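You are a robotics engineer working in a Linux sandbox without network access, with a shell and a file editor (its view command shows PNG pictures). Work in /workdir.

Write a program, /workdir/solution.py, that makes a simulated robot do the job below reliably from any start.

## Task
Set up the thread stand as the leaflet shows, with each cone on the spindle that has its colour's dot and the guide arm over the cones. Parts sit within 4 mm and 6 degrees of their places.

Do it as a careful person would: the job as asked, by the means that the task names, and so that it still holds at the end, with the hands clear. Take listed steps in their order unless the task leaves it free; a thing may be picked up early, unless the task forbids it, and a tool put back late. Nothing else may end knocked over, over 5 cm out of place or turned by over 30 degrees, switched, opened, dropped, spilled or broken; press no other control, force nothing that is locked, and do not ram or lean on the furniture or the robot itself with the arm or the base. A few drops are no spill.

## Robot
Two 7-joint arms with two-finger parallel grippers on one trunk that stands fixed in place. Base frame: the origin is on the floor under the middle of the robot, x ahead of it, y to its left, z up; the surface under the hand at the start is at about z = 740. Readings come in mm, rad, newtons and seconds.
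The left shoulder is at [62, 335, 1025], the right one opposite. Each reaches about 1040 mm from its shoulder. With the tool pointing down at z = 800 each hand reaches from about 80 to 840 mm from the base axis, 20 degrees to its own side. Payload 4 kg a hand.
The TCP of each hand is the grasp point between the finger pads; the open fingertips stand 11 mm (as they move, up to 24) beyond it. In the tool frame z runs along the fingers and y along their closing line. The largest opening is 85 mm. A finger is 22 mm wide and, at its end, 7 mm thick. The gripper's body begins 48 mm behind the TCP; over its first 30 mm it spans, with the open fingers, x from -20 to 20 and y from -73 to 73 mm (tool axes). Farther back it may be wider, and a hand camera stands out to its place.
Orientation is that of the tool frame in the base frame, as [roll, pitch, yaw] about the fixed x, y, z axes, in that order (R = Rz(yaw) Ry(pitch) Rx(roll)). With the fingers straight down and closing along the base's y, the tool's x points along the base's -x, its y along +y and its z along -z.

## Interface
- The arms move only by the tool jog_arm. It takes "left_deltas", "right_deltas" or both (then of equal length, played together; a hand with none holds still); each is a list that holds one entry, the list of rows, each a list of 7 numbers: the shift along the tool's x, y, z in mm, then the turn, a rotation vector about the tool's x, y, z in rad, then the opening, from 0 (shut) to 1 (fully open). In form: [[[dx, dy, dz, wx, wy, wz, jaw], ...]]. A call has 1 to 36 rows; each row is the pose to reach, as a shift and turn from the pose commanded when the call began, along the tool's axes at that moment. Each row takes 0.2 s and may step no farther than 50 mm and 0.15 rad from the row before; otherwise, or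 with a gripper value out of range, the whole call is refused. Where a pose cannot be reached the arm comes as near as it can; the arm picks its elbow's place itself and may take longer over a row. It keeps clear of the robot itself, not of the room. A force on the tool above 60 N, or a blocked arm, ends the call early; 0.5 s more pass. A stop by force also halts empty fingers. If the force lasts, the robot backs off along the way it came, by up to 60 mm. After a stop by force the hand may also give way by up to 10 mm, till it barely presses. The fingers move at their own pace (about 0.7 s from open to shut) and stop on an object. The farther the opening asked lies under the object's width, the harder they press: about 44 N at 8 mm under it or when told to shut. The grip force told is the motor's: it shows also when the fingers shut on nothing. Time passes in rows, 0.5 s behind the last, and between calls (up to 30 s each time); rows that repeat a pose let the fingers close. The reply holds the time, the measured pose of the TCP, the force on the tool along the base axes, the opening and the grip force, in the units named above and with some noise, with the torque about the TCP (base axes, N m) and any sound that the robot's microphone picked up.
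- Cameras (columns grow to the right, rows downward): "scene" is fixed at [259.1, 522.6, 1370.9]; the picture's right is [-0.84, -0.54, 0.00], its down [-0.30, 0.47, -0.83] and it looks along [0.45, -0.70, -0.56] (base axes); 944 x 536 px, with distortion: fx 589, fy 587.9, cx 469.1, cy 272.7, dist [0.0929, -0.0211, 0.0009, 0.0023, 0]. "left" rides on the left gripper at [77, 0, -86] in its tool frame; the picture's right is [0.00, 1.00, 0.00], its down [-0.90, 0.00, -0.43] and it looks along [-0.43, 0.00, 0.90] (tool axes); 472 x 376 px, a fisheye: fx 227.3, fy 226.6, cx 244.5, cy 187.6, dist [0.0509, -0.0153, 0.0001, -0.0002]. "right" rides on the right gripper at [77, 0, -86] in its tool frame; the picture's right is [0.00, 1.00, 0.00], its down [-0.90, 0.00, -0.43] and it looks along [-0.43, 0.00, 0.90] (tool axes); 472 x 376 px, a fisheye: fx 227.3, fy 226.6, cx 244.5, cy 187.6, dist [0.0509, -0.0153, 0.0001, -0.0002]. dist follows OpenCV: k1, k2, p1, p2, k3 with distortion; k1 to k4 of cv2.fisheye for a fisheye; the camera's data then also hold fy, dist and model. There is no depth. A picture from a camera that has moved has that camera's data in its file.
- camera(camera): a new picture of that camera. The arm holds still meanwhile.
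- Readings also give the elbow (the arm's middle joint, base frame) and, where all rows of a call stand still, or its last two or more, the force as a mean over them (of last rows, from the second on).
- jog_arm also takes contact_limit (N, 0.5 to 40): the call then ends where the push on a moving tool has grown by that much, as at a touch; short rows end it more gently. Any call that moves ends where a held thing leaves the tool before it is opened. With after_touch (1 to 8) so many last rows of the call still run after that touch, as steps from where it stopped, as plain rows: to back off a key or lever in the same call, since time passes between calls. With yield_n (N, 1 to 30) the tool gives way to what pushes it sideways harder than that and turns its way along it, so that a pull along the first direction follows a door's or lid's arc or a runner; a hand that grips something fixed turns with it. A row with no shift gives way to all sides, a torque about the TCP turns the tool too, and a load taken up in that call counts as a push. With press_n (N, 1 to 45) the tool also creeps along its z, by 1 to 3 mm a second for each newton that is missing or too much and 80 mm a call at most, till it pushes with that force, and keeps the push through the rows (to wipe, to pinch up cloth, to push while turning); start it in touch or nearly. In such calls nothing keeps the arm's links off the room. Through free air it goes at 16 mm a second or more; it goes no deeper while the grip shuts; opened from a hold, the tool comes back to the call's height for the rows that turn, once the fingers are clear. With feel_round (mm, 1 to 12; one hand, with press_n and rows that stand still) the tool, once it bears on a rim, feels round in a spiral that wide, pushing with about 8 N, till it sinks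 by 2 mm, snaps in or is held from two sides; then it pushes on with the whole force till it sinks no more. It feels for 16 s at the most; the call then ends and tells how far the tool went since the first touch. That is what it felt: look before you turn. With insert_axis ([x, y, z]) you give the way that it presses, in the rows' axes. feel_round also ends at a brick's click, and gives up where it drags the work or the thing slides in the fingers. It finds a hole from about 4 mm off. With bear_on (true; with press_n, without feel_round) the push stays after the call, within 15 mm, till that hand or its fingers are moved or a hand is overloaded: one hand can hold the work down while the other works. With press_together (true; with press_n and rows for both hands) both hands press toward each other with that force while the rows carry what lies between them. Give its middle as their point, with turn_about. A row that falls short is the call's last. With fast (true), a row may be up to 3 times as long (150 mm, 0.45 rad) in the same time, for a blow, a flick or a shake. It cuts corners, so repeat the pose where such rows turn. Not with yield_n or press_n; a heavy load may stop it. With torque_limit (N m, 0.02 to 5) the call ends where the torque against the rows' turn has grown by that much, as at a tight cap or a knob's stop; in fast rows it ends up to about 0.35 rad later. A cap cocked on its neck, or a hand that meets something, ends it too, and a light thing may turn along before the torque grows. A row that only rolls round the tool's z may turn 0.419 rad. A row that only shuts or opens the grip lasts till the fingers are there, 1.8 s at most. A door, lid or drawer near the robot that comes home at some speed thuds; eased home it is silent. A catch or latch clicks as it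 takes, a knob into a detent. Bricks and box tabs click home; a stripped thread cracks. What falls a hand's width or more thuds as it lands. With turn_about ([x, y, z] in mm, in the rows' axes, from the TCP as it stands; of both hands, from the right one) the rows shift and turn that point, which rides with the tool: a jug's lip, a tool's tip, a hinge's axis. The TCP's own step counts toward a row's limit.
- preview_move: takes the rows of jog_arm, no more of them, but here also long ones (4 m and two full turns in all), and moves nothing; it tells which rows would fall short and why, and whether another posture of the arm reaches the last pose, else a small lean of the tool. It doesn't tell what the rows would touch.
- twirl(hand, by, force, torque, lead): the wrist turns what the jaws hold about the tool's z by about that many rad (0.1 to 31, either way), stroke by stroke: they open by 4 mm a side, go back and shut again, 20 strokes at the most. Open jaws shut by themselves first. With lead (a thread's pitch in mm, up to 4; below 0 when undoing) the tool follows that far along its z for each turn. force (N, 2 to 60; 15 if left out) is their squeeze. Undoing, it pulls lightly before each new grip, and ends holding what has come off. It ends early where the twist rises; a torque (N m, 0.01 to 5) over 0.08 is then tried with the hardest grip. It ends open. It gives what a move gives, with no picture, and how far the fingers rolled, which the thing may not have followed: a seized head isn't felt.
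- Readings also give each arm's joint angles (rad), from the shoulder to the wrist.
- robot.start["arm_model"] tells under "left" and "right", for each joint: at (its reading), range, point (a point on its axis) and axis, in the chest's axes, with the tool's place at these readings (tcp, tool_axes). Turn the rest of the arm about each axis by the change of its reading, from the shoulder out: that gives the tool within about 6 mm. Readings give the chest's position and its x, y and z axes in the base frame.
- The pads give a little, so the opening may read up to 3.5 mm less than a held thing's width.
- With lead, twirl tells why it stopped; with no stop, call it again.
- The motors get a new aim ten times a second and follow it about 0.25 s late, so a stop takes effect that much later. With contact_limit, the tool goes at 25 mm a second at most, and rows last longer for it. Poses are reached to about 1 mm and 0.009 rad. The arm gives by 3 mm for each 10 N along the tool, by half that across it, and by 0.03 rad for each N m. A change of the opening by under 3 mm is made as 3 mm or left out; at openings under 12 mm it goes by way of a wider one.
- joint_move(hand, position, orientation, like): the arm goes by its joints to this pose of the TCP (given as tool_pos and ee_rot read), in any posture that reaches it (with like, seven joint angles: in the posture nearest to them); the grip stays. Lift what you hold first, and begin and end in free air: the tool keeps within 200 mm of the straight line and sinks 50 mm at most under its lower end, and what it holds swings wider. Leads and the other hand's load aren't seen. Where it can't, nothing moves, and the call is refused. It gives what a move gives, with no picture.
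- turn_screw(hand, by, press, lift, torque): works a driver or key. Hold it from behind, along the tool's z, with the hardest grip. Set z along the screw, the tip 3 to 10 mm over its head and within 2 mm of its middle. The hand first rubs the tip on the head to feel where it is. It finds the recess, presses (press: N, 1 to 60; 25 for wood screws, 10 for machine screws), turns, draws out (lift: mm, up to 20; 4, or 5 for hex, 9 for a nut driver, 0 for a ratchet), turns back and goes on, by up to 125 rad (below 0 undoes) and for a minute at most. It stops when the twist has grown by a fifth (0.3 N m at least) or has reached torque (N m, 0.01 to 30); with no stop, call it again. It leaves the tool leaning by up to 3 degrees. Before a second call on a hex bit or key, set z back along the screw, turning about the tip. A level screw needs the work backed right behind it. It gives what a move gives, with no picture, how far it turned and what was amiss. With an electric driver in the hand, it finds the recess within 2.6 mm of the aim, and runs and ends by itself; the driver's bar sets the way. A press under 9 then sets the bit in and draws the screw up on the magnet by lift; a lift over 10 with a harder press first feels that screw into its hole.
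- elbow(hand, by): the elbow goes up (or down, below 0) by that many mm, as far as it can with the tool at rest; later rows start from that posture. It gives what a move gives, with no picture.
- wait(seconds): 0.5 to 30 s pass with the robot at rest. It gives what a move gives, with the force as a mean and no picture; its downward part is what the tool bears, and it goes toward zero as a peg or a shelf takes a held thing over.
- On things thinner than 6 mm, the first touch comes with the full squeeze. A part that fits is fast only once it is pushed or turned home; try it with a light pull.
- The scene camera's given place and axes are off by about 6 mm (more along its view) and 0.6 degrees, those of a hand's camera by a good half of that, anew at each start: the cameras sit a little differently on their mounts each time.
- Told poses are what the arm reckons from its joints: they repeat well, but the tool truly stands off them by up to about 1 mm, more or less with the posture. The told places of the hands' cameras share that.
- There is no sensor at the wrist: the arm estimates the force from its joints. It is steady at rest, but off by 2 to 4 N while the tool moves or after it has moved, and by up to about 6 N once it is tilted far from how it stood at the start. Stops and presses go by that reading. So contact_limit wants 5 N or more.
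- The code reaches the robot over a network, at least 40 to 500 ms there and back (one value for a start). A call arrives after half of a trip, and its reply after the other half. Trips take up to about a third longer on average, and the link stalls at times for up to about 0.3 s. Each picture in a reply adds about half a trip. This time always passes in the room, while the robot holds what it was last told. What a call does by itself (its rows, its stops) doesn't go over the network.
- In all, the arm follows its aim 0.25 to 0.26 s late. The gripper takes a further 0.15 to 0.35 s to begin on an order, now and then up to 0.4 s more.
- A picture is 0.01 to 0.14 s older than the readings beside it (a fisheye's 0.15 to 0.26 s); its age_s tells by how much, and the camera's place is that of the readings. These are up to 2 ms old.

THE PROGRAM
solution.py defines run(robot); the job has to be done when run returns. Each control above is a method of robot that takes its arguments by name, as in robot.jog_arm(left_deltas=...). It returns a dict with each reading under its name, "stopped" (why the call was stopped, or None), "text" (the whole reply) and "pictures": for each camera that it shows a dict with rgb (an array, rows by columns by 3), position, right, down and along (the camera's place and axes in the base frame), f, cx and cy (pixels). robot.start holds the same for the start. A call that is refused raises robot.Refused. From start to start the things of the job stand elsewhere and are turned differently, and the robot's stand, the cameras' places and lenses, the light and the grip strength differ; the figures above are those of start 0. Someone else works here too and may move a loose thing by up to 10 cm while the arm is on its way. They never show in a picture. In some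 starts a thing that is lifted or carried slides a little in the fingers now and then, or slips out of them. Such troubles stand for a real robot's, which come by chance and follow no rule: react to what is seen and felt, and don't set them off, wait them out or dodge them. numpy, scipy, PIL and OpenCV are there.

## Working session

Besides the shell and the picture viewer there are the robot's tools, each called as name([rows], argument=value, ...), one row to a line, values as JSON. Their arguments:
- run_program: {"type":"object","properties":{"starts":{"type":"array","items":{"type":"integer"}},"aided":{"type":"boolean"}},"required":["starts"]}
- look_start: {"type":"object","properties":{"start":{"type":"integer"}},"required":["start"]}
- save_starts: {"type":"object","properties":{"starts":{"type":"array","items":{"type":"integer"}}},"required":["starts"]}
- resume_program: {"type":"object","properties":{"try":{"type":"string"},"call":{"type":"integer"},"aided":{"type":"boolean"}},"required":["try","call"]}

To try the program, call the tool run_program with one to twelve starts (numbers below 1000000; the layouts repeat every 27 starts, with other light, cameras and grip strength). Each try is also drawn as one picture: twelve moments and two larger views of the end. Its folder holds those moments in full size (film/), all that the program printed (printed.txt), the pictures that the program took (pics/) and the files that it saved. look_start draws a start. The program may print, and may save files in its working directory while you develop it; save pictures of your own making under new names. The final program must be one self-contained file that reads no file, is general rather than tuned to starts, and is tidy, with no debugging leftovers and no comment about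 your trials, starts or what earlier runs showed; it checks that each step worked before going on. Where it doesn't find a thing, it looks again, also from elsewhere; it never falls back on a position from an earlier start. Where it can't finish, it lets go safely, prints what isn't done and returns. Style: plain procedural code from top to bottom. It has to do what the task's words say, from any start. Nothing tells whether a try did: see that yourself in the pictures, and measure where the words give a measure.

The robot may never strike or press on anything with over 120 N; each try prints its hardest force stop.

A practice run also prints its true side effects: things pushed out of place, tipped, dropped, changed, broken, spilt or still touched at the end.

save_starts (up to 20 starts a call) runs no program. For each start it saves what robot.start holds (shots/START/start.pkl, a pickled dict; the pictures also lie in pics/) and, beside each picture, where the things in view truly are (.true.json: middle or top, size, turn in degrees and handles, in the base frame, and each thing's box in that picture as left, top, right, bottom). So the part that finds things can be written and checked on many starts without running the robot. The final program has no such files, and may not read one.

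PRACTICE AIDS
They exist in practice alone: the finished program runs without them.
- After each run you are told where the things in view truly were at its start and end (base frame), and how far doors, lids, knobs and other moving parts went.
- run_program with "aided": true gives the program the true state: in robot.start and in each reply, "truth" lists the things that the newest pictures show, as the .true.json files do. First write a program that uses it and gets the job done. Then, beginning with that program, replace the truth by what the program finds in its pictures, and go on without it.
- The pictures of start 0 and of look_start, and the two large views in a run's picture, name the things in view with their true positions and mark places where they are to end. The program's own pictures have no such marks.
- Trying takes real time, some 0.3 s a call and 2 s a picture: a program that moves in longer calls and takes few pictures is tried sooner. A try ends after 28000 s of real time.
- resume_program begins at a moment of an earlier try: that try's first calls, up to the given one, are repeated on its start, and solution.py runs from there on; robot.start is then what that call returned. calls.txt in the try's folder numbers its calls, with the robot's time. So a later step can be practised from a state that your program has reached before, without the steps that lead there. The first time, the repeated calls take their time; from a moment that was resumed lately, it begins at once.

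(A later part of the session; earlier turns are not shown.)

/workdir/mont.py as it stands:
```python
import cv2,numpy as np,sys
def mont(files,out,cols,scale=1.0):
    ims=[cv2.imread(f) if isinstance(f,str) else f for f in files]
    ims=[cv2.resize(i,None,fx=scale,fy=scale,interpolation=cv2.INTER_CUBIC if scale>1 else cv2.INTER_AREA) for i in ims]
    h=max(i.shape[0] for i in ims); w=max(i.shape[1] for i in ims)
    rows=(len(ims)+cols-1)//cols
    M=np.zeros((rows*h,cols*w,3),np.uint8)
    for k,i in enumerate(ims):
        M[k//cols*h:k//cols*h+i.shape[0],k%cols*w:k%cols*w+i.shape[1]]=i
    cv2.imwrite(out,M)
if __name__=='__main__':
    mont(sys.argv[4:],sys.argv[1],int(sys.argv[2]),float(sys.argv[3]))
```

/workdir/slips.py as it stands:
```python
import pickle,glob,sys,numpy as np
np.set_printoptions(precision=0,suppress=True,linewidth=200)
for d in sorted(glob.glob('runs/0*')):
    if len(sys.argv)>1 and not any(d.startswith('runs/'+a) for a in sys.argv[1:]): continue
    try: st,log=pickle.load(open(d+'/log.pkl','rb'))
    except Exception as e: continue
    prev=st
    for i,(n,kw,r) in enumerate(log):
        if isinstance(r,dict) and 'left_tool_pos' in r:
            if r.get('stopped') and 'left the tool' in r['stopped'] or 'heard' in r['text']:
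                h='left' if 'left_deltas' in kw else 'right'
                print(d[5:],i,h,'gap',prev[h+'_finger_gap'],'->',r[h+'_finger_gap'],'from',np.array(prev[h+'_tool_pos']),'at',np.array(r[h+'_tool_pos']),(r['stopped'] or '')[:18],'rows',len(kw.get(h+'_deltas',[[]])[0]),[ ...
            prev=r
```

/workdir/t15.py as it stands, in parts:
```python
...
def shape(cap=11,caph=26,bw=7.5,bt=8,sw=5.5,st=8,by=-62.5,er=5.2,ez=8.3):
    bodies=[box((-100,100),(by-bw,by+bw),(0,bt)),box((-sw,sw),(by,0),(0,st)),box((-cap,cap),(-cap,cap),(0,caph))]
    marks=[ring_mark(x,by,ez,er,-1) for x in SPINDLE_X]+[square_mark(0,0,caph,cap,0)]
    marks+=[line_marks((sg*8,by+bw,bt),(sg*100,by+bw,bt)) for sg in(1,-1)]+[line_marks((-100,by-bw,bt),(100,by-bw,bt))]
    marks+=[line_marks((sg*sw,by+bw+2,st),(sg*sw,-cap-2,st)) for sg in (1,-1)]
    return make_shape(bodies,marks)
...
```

View /workdir/v/b.png

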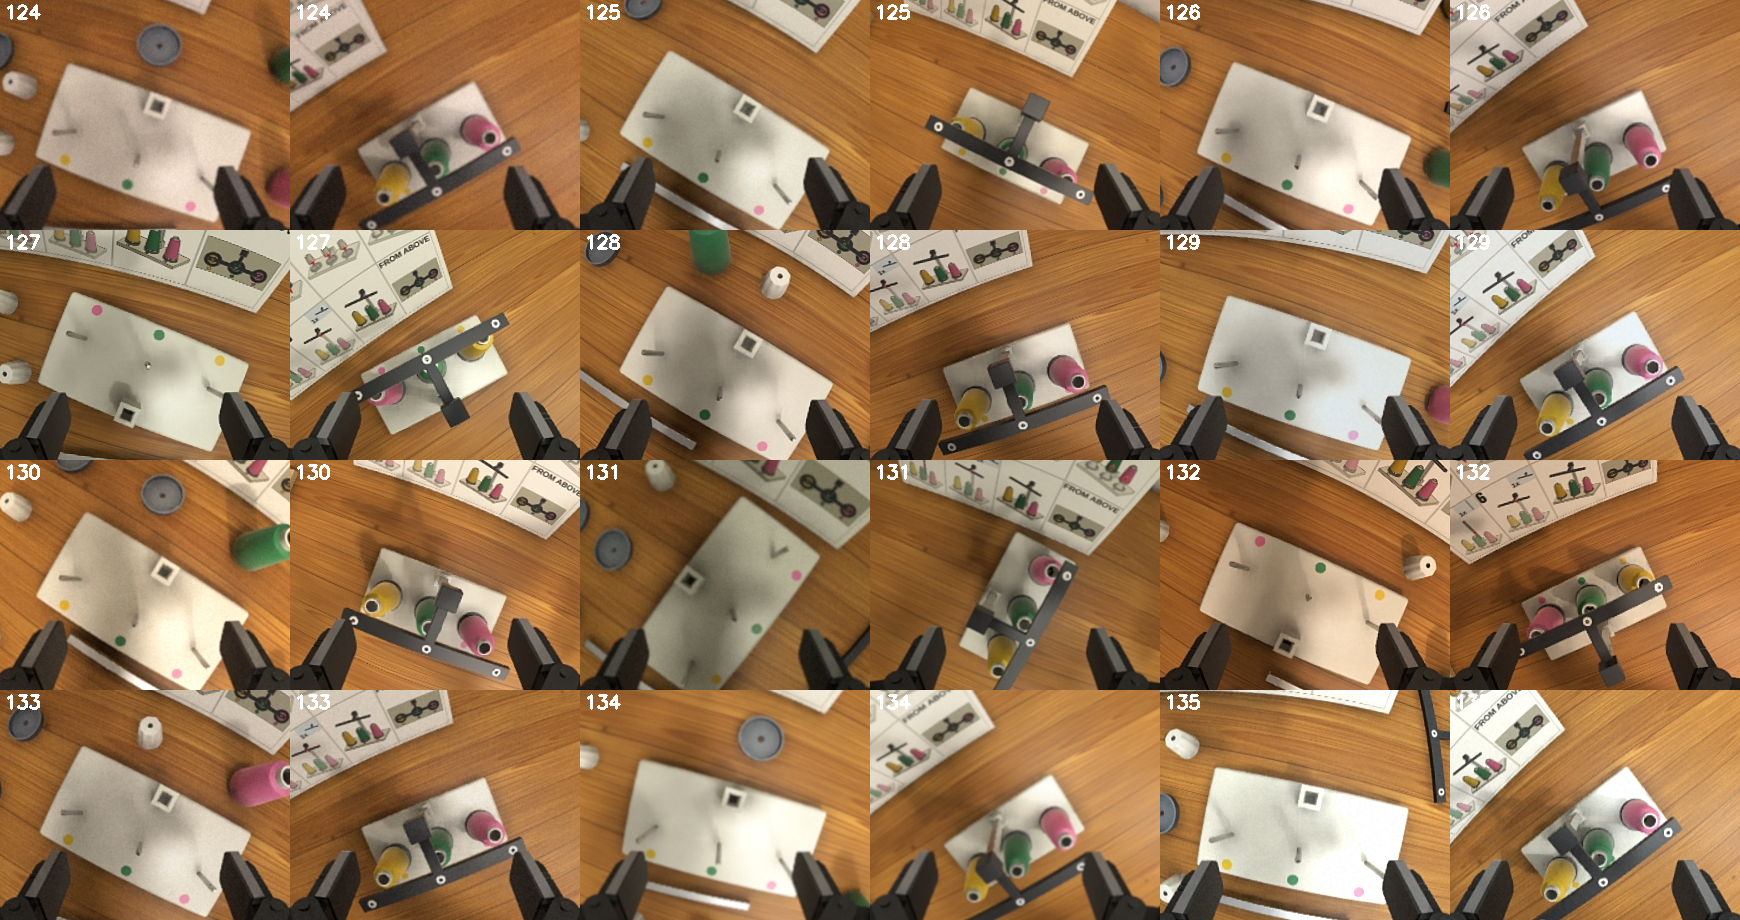

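View /workdir/v/a.png

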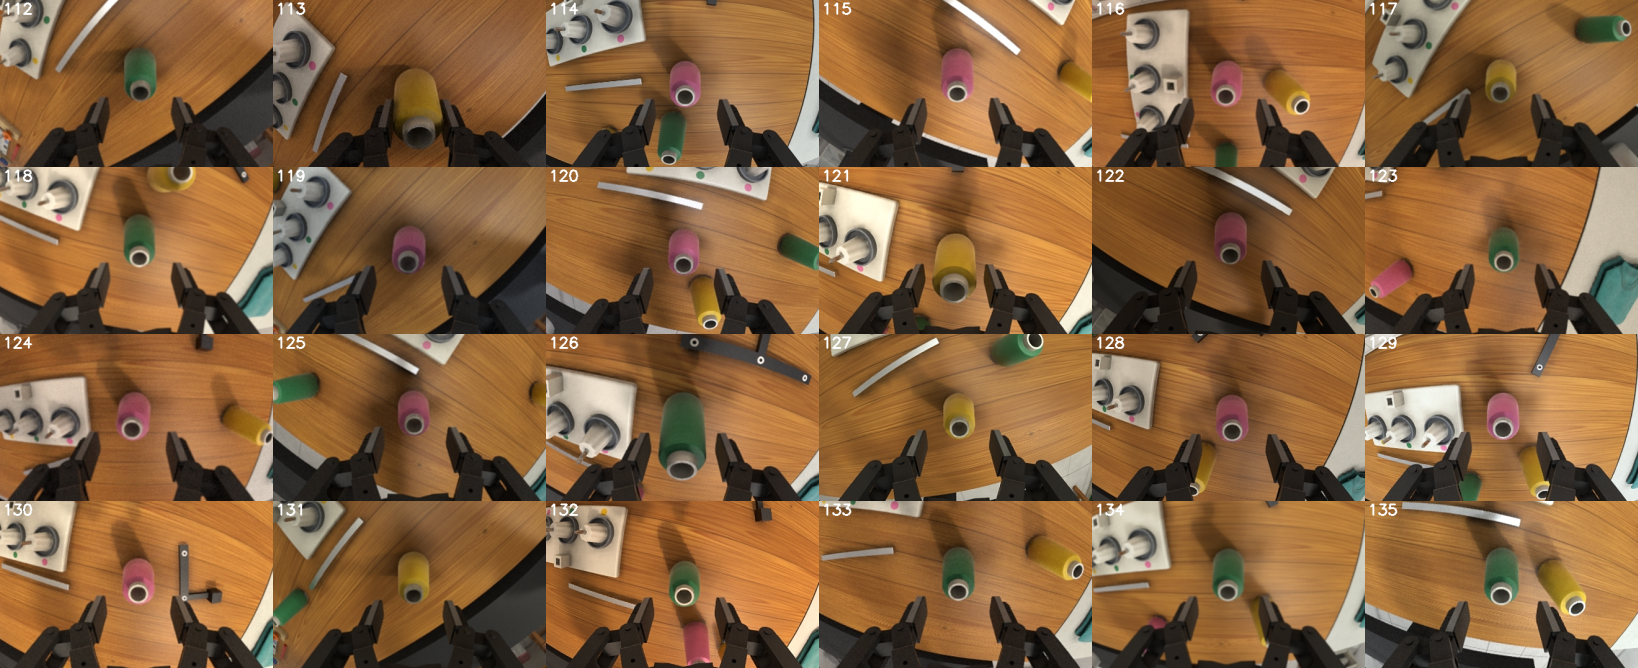

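```bash
cd /workdir && md5sum solution.py old/final_018.py && wc -l solution.py && ls && grep -nE "open\(|pickle|truth|imwrite|dbg" solution.py; ls -d */ | head -50
```

```text
d7b9d3fe20fd85bb2ccdd399fffcfebf  solution.py
d7b9d3fe20fd85bb2ccdd399fffcfebf  old/final_018.py
2172 solution.py
__pycache__
askew.py
body.py
build.sh
dbg.py
dbg_drop.py
dbg_resume.py
detail.txt
dev.py
ends.py
ex1.py
ex2.py
ex3.py
ex4.py
g0.py
he0.pkl
lib0.py
m0.pkl
mkstate.py
mont.py
old
p1_shapes.py
p2_vision.py
p3_motion.py
p4_survey.py
p5_plan.py
p6_steps.py
pics
rp.py
runs
rv.py
shots
showlog.py
slips.py
snaps.py
solution.py
start0
state.pkl
sub.py
t1.py
t10.py
t11.py
t12.py
t13.py
t14.py
t15.py
t16.py
t17.py
t18.py
t2.py
t20.py
t21.py
t22.py
t23.py
t24.py
t3.py
t30.py
t31.py
t32.py
t33.py
t34.py
t35.py
t36.py
t37.py
t38.py
t39.py
t4.py
t40.py
t41.py
t42.py
t5.py
t6.py
t7.py
t8.py
t9.py
tab.py
tilts.py
v
__pycache__/
old/
pics/
runs/
shots/
start0/
v/
```

```bash
cd /workdir && find . -maxdepth 3 -type d -name "*021*" | head -20; find . -maxdepth 3 -type d -name "*018*" | head -20
```

```text
./runs/021_start135
./runs/021_start130
./runs/021_start134
./runs/021_start132
./runs/021_start125
./runs/021_start126
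./runs/021_start133
./runs/021_start131
./runs/021_start127
./runs/021_start124
./runs/021_start129
./runs/021_start128
./runs/018_start118
./runs/018_start112
./runs/018_start120
./runs/018_start123
./runs/018_start115
./runs/018_start117
./runs/018_start116
./runs/018_start114
./runs/018_start122
./runs/018_start113
./runs/018_start119
./runs/018_start121
```

```bash
cd /workdir && ls runs/021_start124 && ls runs/021_start124/pics | head -100 && cat runs/021_start124/printed.txt | head -60 && ls runs/021_start124/film && cat ends.py | head -40
```

```text
calls.txt
film
film.png
pics
printed.txt
solution.py
000_left.json
000_left.png
000_right.json
000_right.png
000_scene.json
000_scene.png
004_left.json
004_left.png
008_left.json
008_left.png
011_left.json
011_left.png
015_right.json
015_right.png
019_right.json
019_right.png
022_right.json
022_right.png
026_left.json
026_left.png
029_left.json
029_left.png
035_right.json
035_right.png
039_right.json
039_right.png
046_left.json
046_left.png
049_left.json
049_left.png
053_left.json
053_left.png
057_left.json
057_left.png
066_right.json
066_right.png
070_right.json
070_right.png
073_right.json
073_right.png
077_right.json
077_right.png
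087_right.json
087_right.png
090_right.json
090_right.png
094_right.json
094_right.png
104_left.json
104_left.png
107_left.json
107_left.png
111_left.json
111_left.png
116_left.json
116_left.png
118_left.json
118_left.png
123_left.json
123_left.png
126_left.json
126_left.png
132_left.json
132_left.png
137_left.json
137_left.png
139_left.json
139_left.png
143_left.json
143_left.png
147_left.json
147_left.png
156_left.json
156_left.png
163_right.json
163_right.png
165_right.json
165_right.png
169_right.json
169_right.png
172_right.json
172_right.png
181_right.json
181_right.png
186_right.json
186_right.png
188_right.json
188_right.png
192_right.json
192_right.png
196_right.json
196_right.png
201_right.json
201_right.png
208_left.json
208_left.png
210_left.json
210_left.png
215_left.json
215_left.png
Setback: stopped in row 5 (right hand): the held thing left the tool; the commanded pose is now the measured one
Setback: stopped in row 4 (right hand): the held thing left the tool; the commanded pose is now the measured one
Setback: stopped in row 7 (right hand): the held thing left the tool; the commanded pose is now the measured one
The stand is set up.
00_0s.png
01_27s.png
02_69s.png
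03_95s.png
04_117s.png
05_198s.png
06_249s.png
07_346s.png
08_429s.png
09_533s.png
10_738s.png
11_813s.png
# ends.py RUN : for every try, a close picture of the bare stand (dots) and the second last hand picture
import glob,sys,cv2,json
from mont import mont
ims=[]
for d in sorted(glob.glob(f'runs/{sys.argv[1]}_start*'),key=lambda d:int(d.split('start')[1])):
    fs=[f for f in sorted(glob.glob(d+'/pics/*.png'),key=lambda f:int(f.split('/')[-1].split('_')[0])) if not f.split('/')[-1].startswith('000')]
    for f in (fs[15],fs[-2]):
        im=cv2.imread(f)[60:290,100:390]; cv2.putText(im,d.split('start')[1],(4,18),0,0.6,(255,255,255),2); ims.append(im)
mont(ims,'v/a.png',6,1.0)
```

```bash
cd /workdir && cat > fin.py <<'E'
import glob,cv2
from mont import mont
ims=[]
for d in sorted(glob.glob('runs/021_start*'),key=lambda d:int(d.split('start')[1])):
    f=sorted(glob.glob(d+'/film/*.png'))[-1]
    im=cv2.imread(f); im=cv2.resize(im,(640,int(im.shape[0]*640/im.shape[1])))
    cv2.putText(im,d.split('start')[1],(4,22),0,0.7,(255,255,255),2); ims.append(im)
mont(ims,'v/c.png',3,1.0)
E
python fin.py; for d in runs/018_start* runs/021_start*; do echo "$d $(md5sum < $d/solution.py | cut -c1-8) slips=$(grep -c 'left the tool' $d/printed.txt) :: $(tail -1 $d/printed.txt)"; done; python slips.py 2>/dev/null | head -40
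```

```text
runs/018_start112 d7b9d3fe slips=0 :: The stand is set up.
runs/018_start113 d7b9d3fe slips=0 :: The stand is set up.
runs/018_start114 d7b9d3fe slips=0 :: The stand is set up.
runs/018_start115 d7b9d3fe slips=0 :: The stand is set up.
runs/018_start116 d7b9d3fe slips=1 :: The stand is set up.
runs/018_start117 d7b9d3fe slips=0 :: The stand is set up.
runs/018_start118 d7b9d3fe slips=1 :: The stand is set up.
runs/018_start119 d7b9d3fe slips=1 :: The stand is set up.
runs/018_start120 d7b9d3fe slips=0 :: The stand is set up.
runs/018_start121 d7b9d3fe slips=0 :: The stand is set up.
runs/018_start122 d7b9d3fe slips=0 :: The stand is set up.
runs/018_start123 d7b9d3fe slips=1 :: The stand is set up.
runs/021_start124 d7b9d3fe slips=3 :: The stand is set up.
runs/021_start125 d7b9d3fe slips=0 :: The stand is set up.
runs/021_start126 d7b9d3fe slips=0 :: The stand is set up.
runs/021_start127 d7b9d3fe slips=0 :: The stand is set up.
runs/021_start128 d7b9d3fe slips=0 :: The stand is set up.
runs/021_start129 d7b9d3fe slips=0 :: The stand is set up.
runs/021_start130 d7b9d3fe slips=0 :: The stand is set up.
runs/021_start131 d7b9d3fe slips=0 :: The stand is set up.
runs/021_start132 d7b9d3fe slips=0 :: The stand is set up.
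runs/021_start133 d7b9d3fe slips=0 :: The stand is set up.
runs/021_start134 d7b9d3fe slips=0 :: The stand is set up.
runs/021_start135 d7b9d3fe slips=0 :: The stand is set up.
009_start2 62 left gap 57.5 -> 46.4 from [611. 392. 775.] at [616. 377. 879.] stopped in row 6 ( rows 19 []
010_start0 83 right gap 57.8 -> 44.6 from [658. -95. 858.] at [658. -95. 844.] stopped in row 7 ( rows 25 []
010_start1 143 left gap 29.5 -> 16.7 from [636. 364. 796.] at [636. 363. 896.] stopped in row 5 ( rows 19 []
010_start10 259 left gap 11.9 -> 0.0 from [474. -60. 780.] at [ 478.  -61. 1067.] stopped in row 12  rows 36 ['heard: thud']
010_start2 238 left gap 12.0 -> 0.0 from [493. -34. 780.] at [491. -34. 914.] stopped in row 5 ( rows 30 ['heard: thud']
011_start9 190 right gap 30.0 -> 40.3 from [385. 267. 966.] at [386. 266. 966.]  rows 3 ['heard: thud']
012_start38 171 left gap 29.9 -> 16.9 from [736. 373. 796.] at [704. 285. 900.] stopped in row 9 ( rows 23 ['heard: thud']
012_start38 219 left gap 42.1 -> 28.8 from [398. -84. 842.] at [516. -52. 946.] stopped in row 10  rows 16 ['heard: thud']
012_start41 263 left gap 12.0 -> 0.0 from [479.  59. 780.] at [486.  57. 976.] stopped in row 10  rows 34 []
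012_start41 294 right gap 12.0 -> 0.0 from [469. 164. 780.] at [ 477.  153. 1068.] stopped in row 14  rows 36 ['heard: thud']
012_start43 95 left gap 57.6 -> 44.4 from [720. 159. 776.] at [697.  96. 880.] stopped in row 8 ( rows 16 ['heard: thud']
012_start43 256 right gap 41.7 -> 29.1 from [ 662. -506.  842.] at [ 661. -462.  985.] stopped in row 9 ( rows 27 ['heard: thud']
012_start46 261 right gap 12.0 -> 0.0 from [598. -72. 779.] at [598. -73. 850.] stopped in row 4 ( rows 31 []
012_start46 297 right gap 22.1 -> 8.3 from [521. 100. 789.] at [521. 100. 934.] stopped in row 6 ( rows 33 []
014_start50 101 left gap 55.9 -> 76.2 from [623. 296. 774.] at [632.  93. 879.]  rows 12 ['heard: thud']
014_start50 183 left gap 57.7 -> 78.4 from [404. 278. 775.] at [513.  97. 901.]  rows 12 ['heard: thud']
014_start51 192 left gap 58.0 -> 78.0 from [ 387. -149.  776.] at [ 469. -144.  881.]  rows 8 ['heard: thud']
014_start52 93 left gap 57.3 -> 77.1 from [540. 199. 776.] at [562. 118. 880.]  rows 8 ['heard: thud']
014_start52 184 left gap 30.1 -> 49.9 from [548. 278. 796.] at [574.  60. 900.]  rows 12 ['heard: thud']
014_start52 235 left gap 31.2 -> 50.9 from [725. 337. 796.] at [693. 267. 901.]  rows 8 ['heard: thud']
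014_start53 89 right gap 57.6 -> 78.4 from [ 717. -233.  775.] at [ 605. -172.  880.]  rows 10 ['heard: thud']
014_start53 120 left gap 57.6 -> 78.4 from [553. 176. 776.] at [555. 128. 880.]  rows 7 ['heard: thud']
014_start55 96 left gap 58.1 -> 78.8 from [602. 187. 775.] at [562.  84. 880.]  rows 10 ['heard: thud']
014_start56 95 left gap 57.2 -> 77.2 from [804. 409. 775.] at [792. 366. 880.]  rows 7 ['heard: thud']
014_start56 136 left gap 56.4 -> 77.2 from [808. 411. 776.] at [742. 276. 882.]  rows 10 ['heard: thud']
014_start56 159 left gap 57.6 -> 78.4 from [754. 291. 775.] at [716. 214. 880.]  rows 9 ['heard: thud']
014_start56 302 left gap 30.4 -> 50.4 from [401. 139. 795.] at [556.  85. 901.]  rows 12 ['heard: thud']
014_start58 75 left gap 58.0 -> 78.0 from [692. 292. 775.] at [628. 134. 880.]  rows 11 ['heard: thud']
014_start58 121 left gap 56.4 -> 76.4 from [569. 376. 775.] at [570. 199. 880.]  rows 11 ['heard: thud']
014_start60 96 right gap 56.8 -> 76.8 from [404. 158. 775.] at [489.  86. 880.]  rows 9 ['heard: thud']
014_start60 123 right gap 56.4 -> 76.8 from [449. 121. 776.] at [606. -13. 879.]  rows 12 ['heard: thud']
014_start60 205 left gap 31.2 -> 51.1 from [620. 179. 795.] at [658. -39. 901.]  rows 13 ['heard: thud']
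014_start60 280 left gap 31.2 -> 51.1 from [730. 283. 792.] at [724. 215. 901.]  rows 8 ['heard: thud']
014_start60 322 right gap 32.0 -> 52.0 from [527. 151. 776.] at [583.  19. 893.]  rows 13 ['heard: thud']
014_start60 468 left gap 12.0 -> 32.0 from [ 554. -104.  779.] at [ 558. -104. 1073.]  rows 12 ['heard: thud, thud']
014_start60 495 left gap 12.0 -> 32.0 from [ 567. -103.  780.] at [ 566. -102. 1024.]  rows 8 ['heard: thud']
014_start62 191 left gap 57.6 -> 77.5 from [456. 280. 776.] at [588. 114. 880.]  rows 12 ['heard: thud']
014_start62 318 left gap 58.0 -> 78.8 from [709.  47. 776.] at [626. -66. 881.]  rows 10 ['heard: thud']
014_start62 379 right gap 30.8 -> 50.8 from [604. 103. 795.] at [727. -59. 902.]  rows 12 ['heard: thud']
014_start62 422 left gap 30.0 -> 50.0 from [791.  53. 795.] at [614. -88. 901.]  rows 13 ['heard: thud']
```

View /workdir/v/c.png

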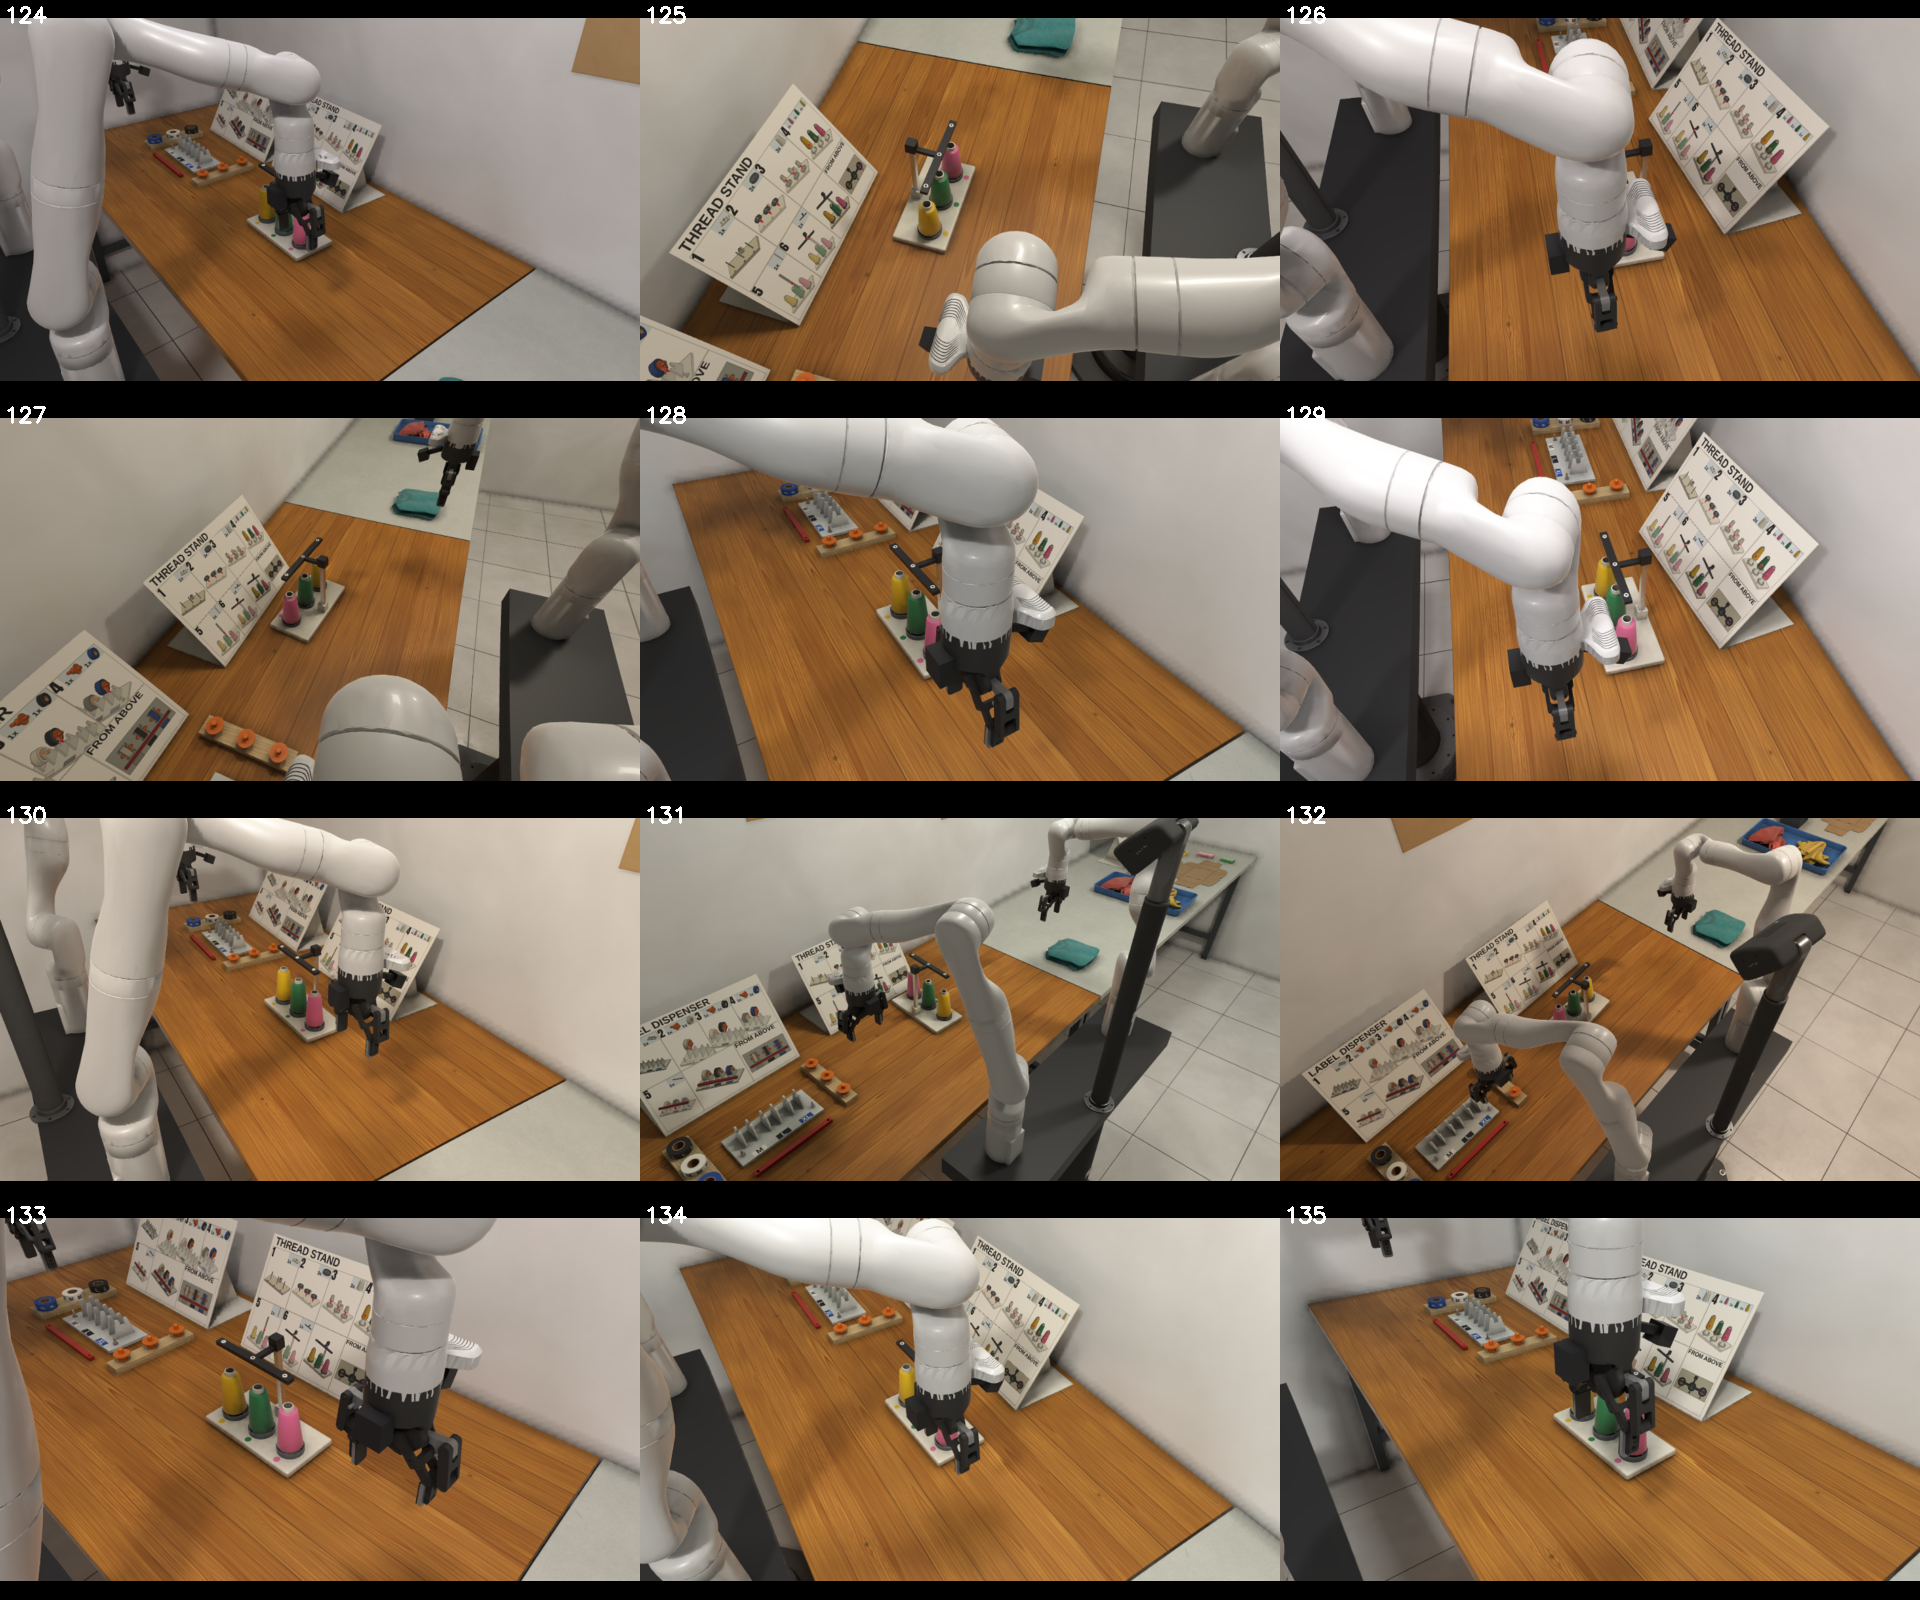

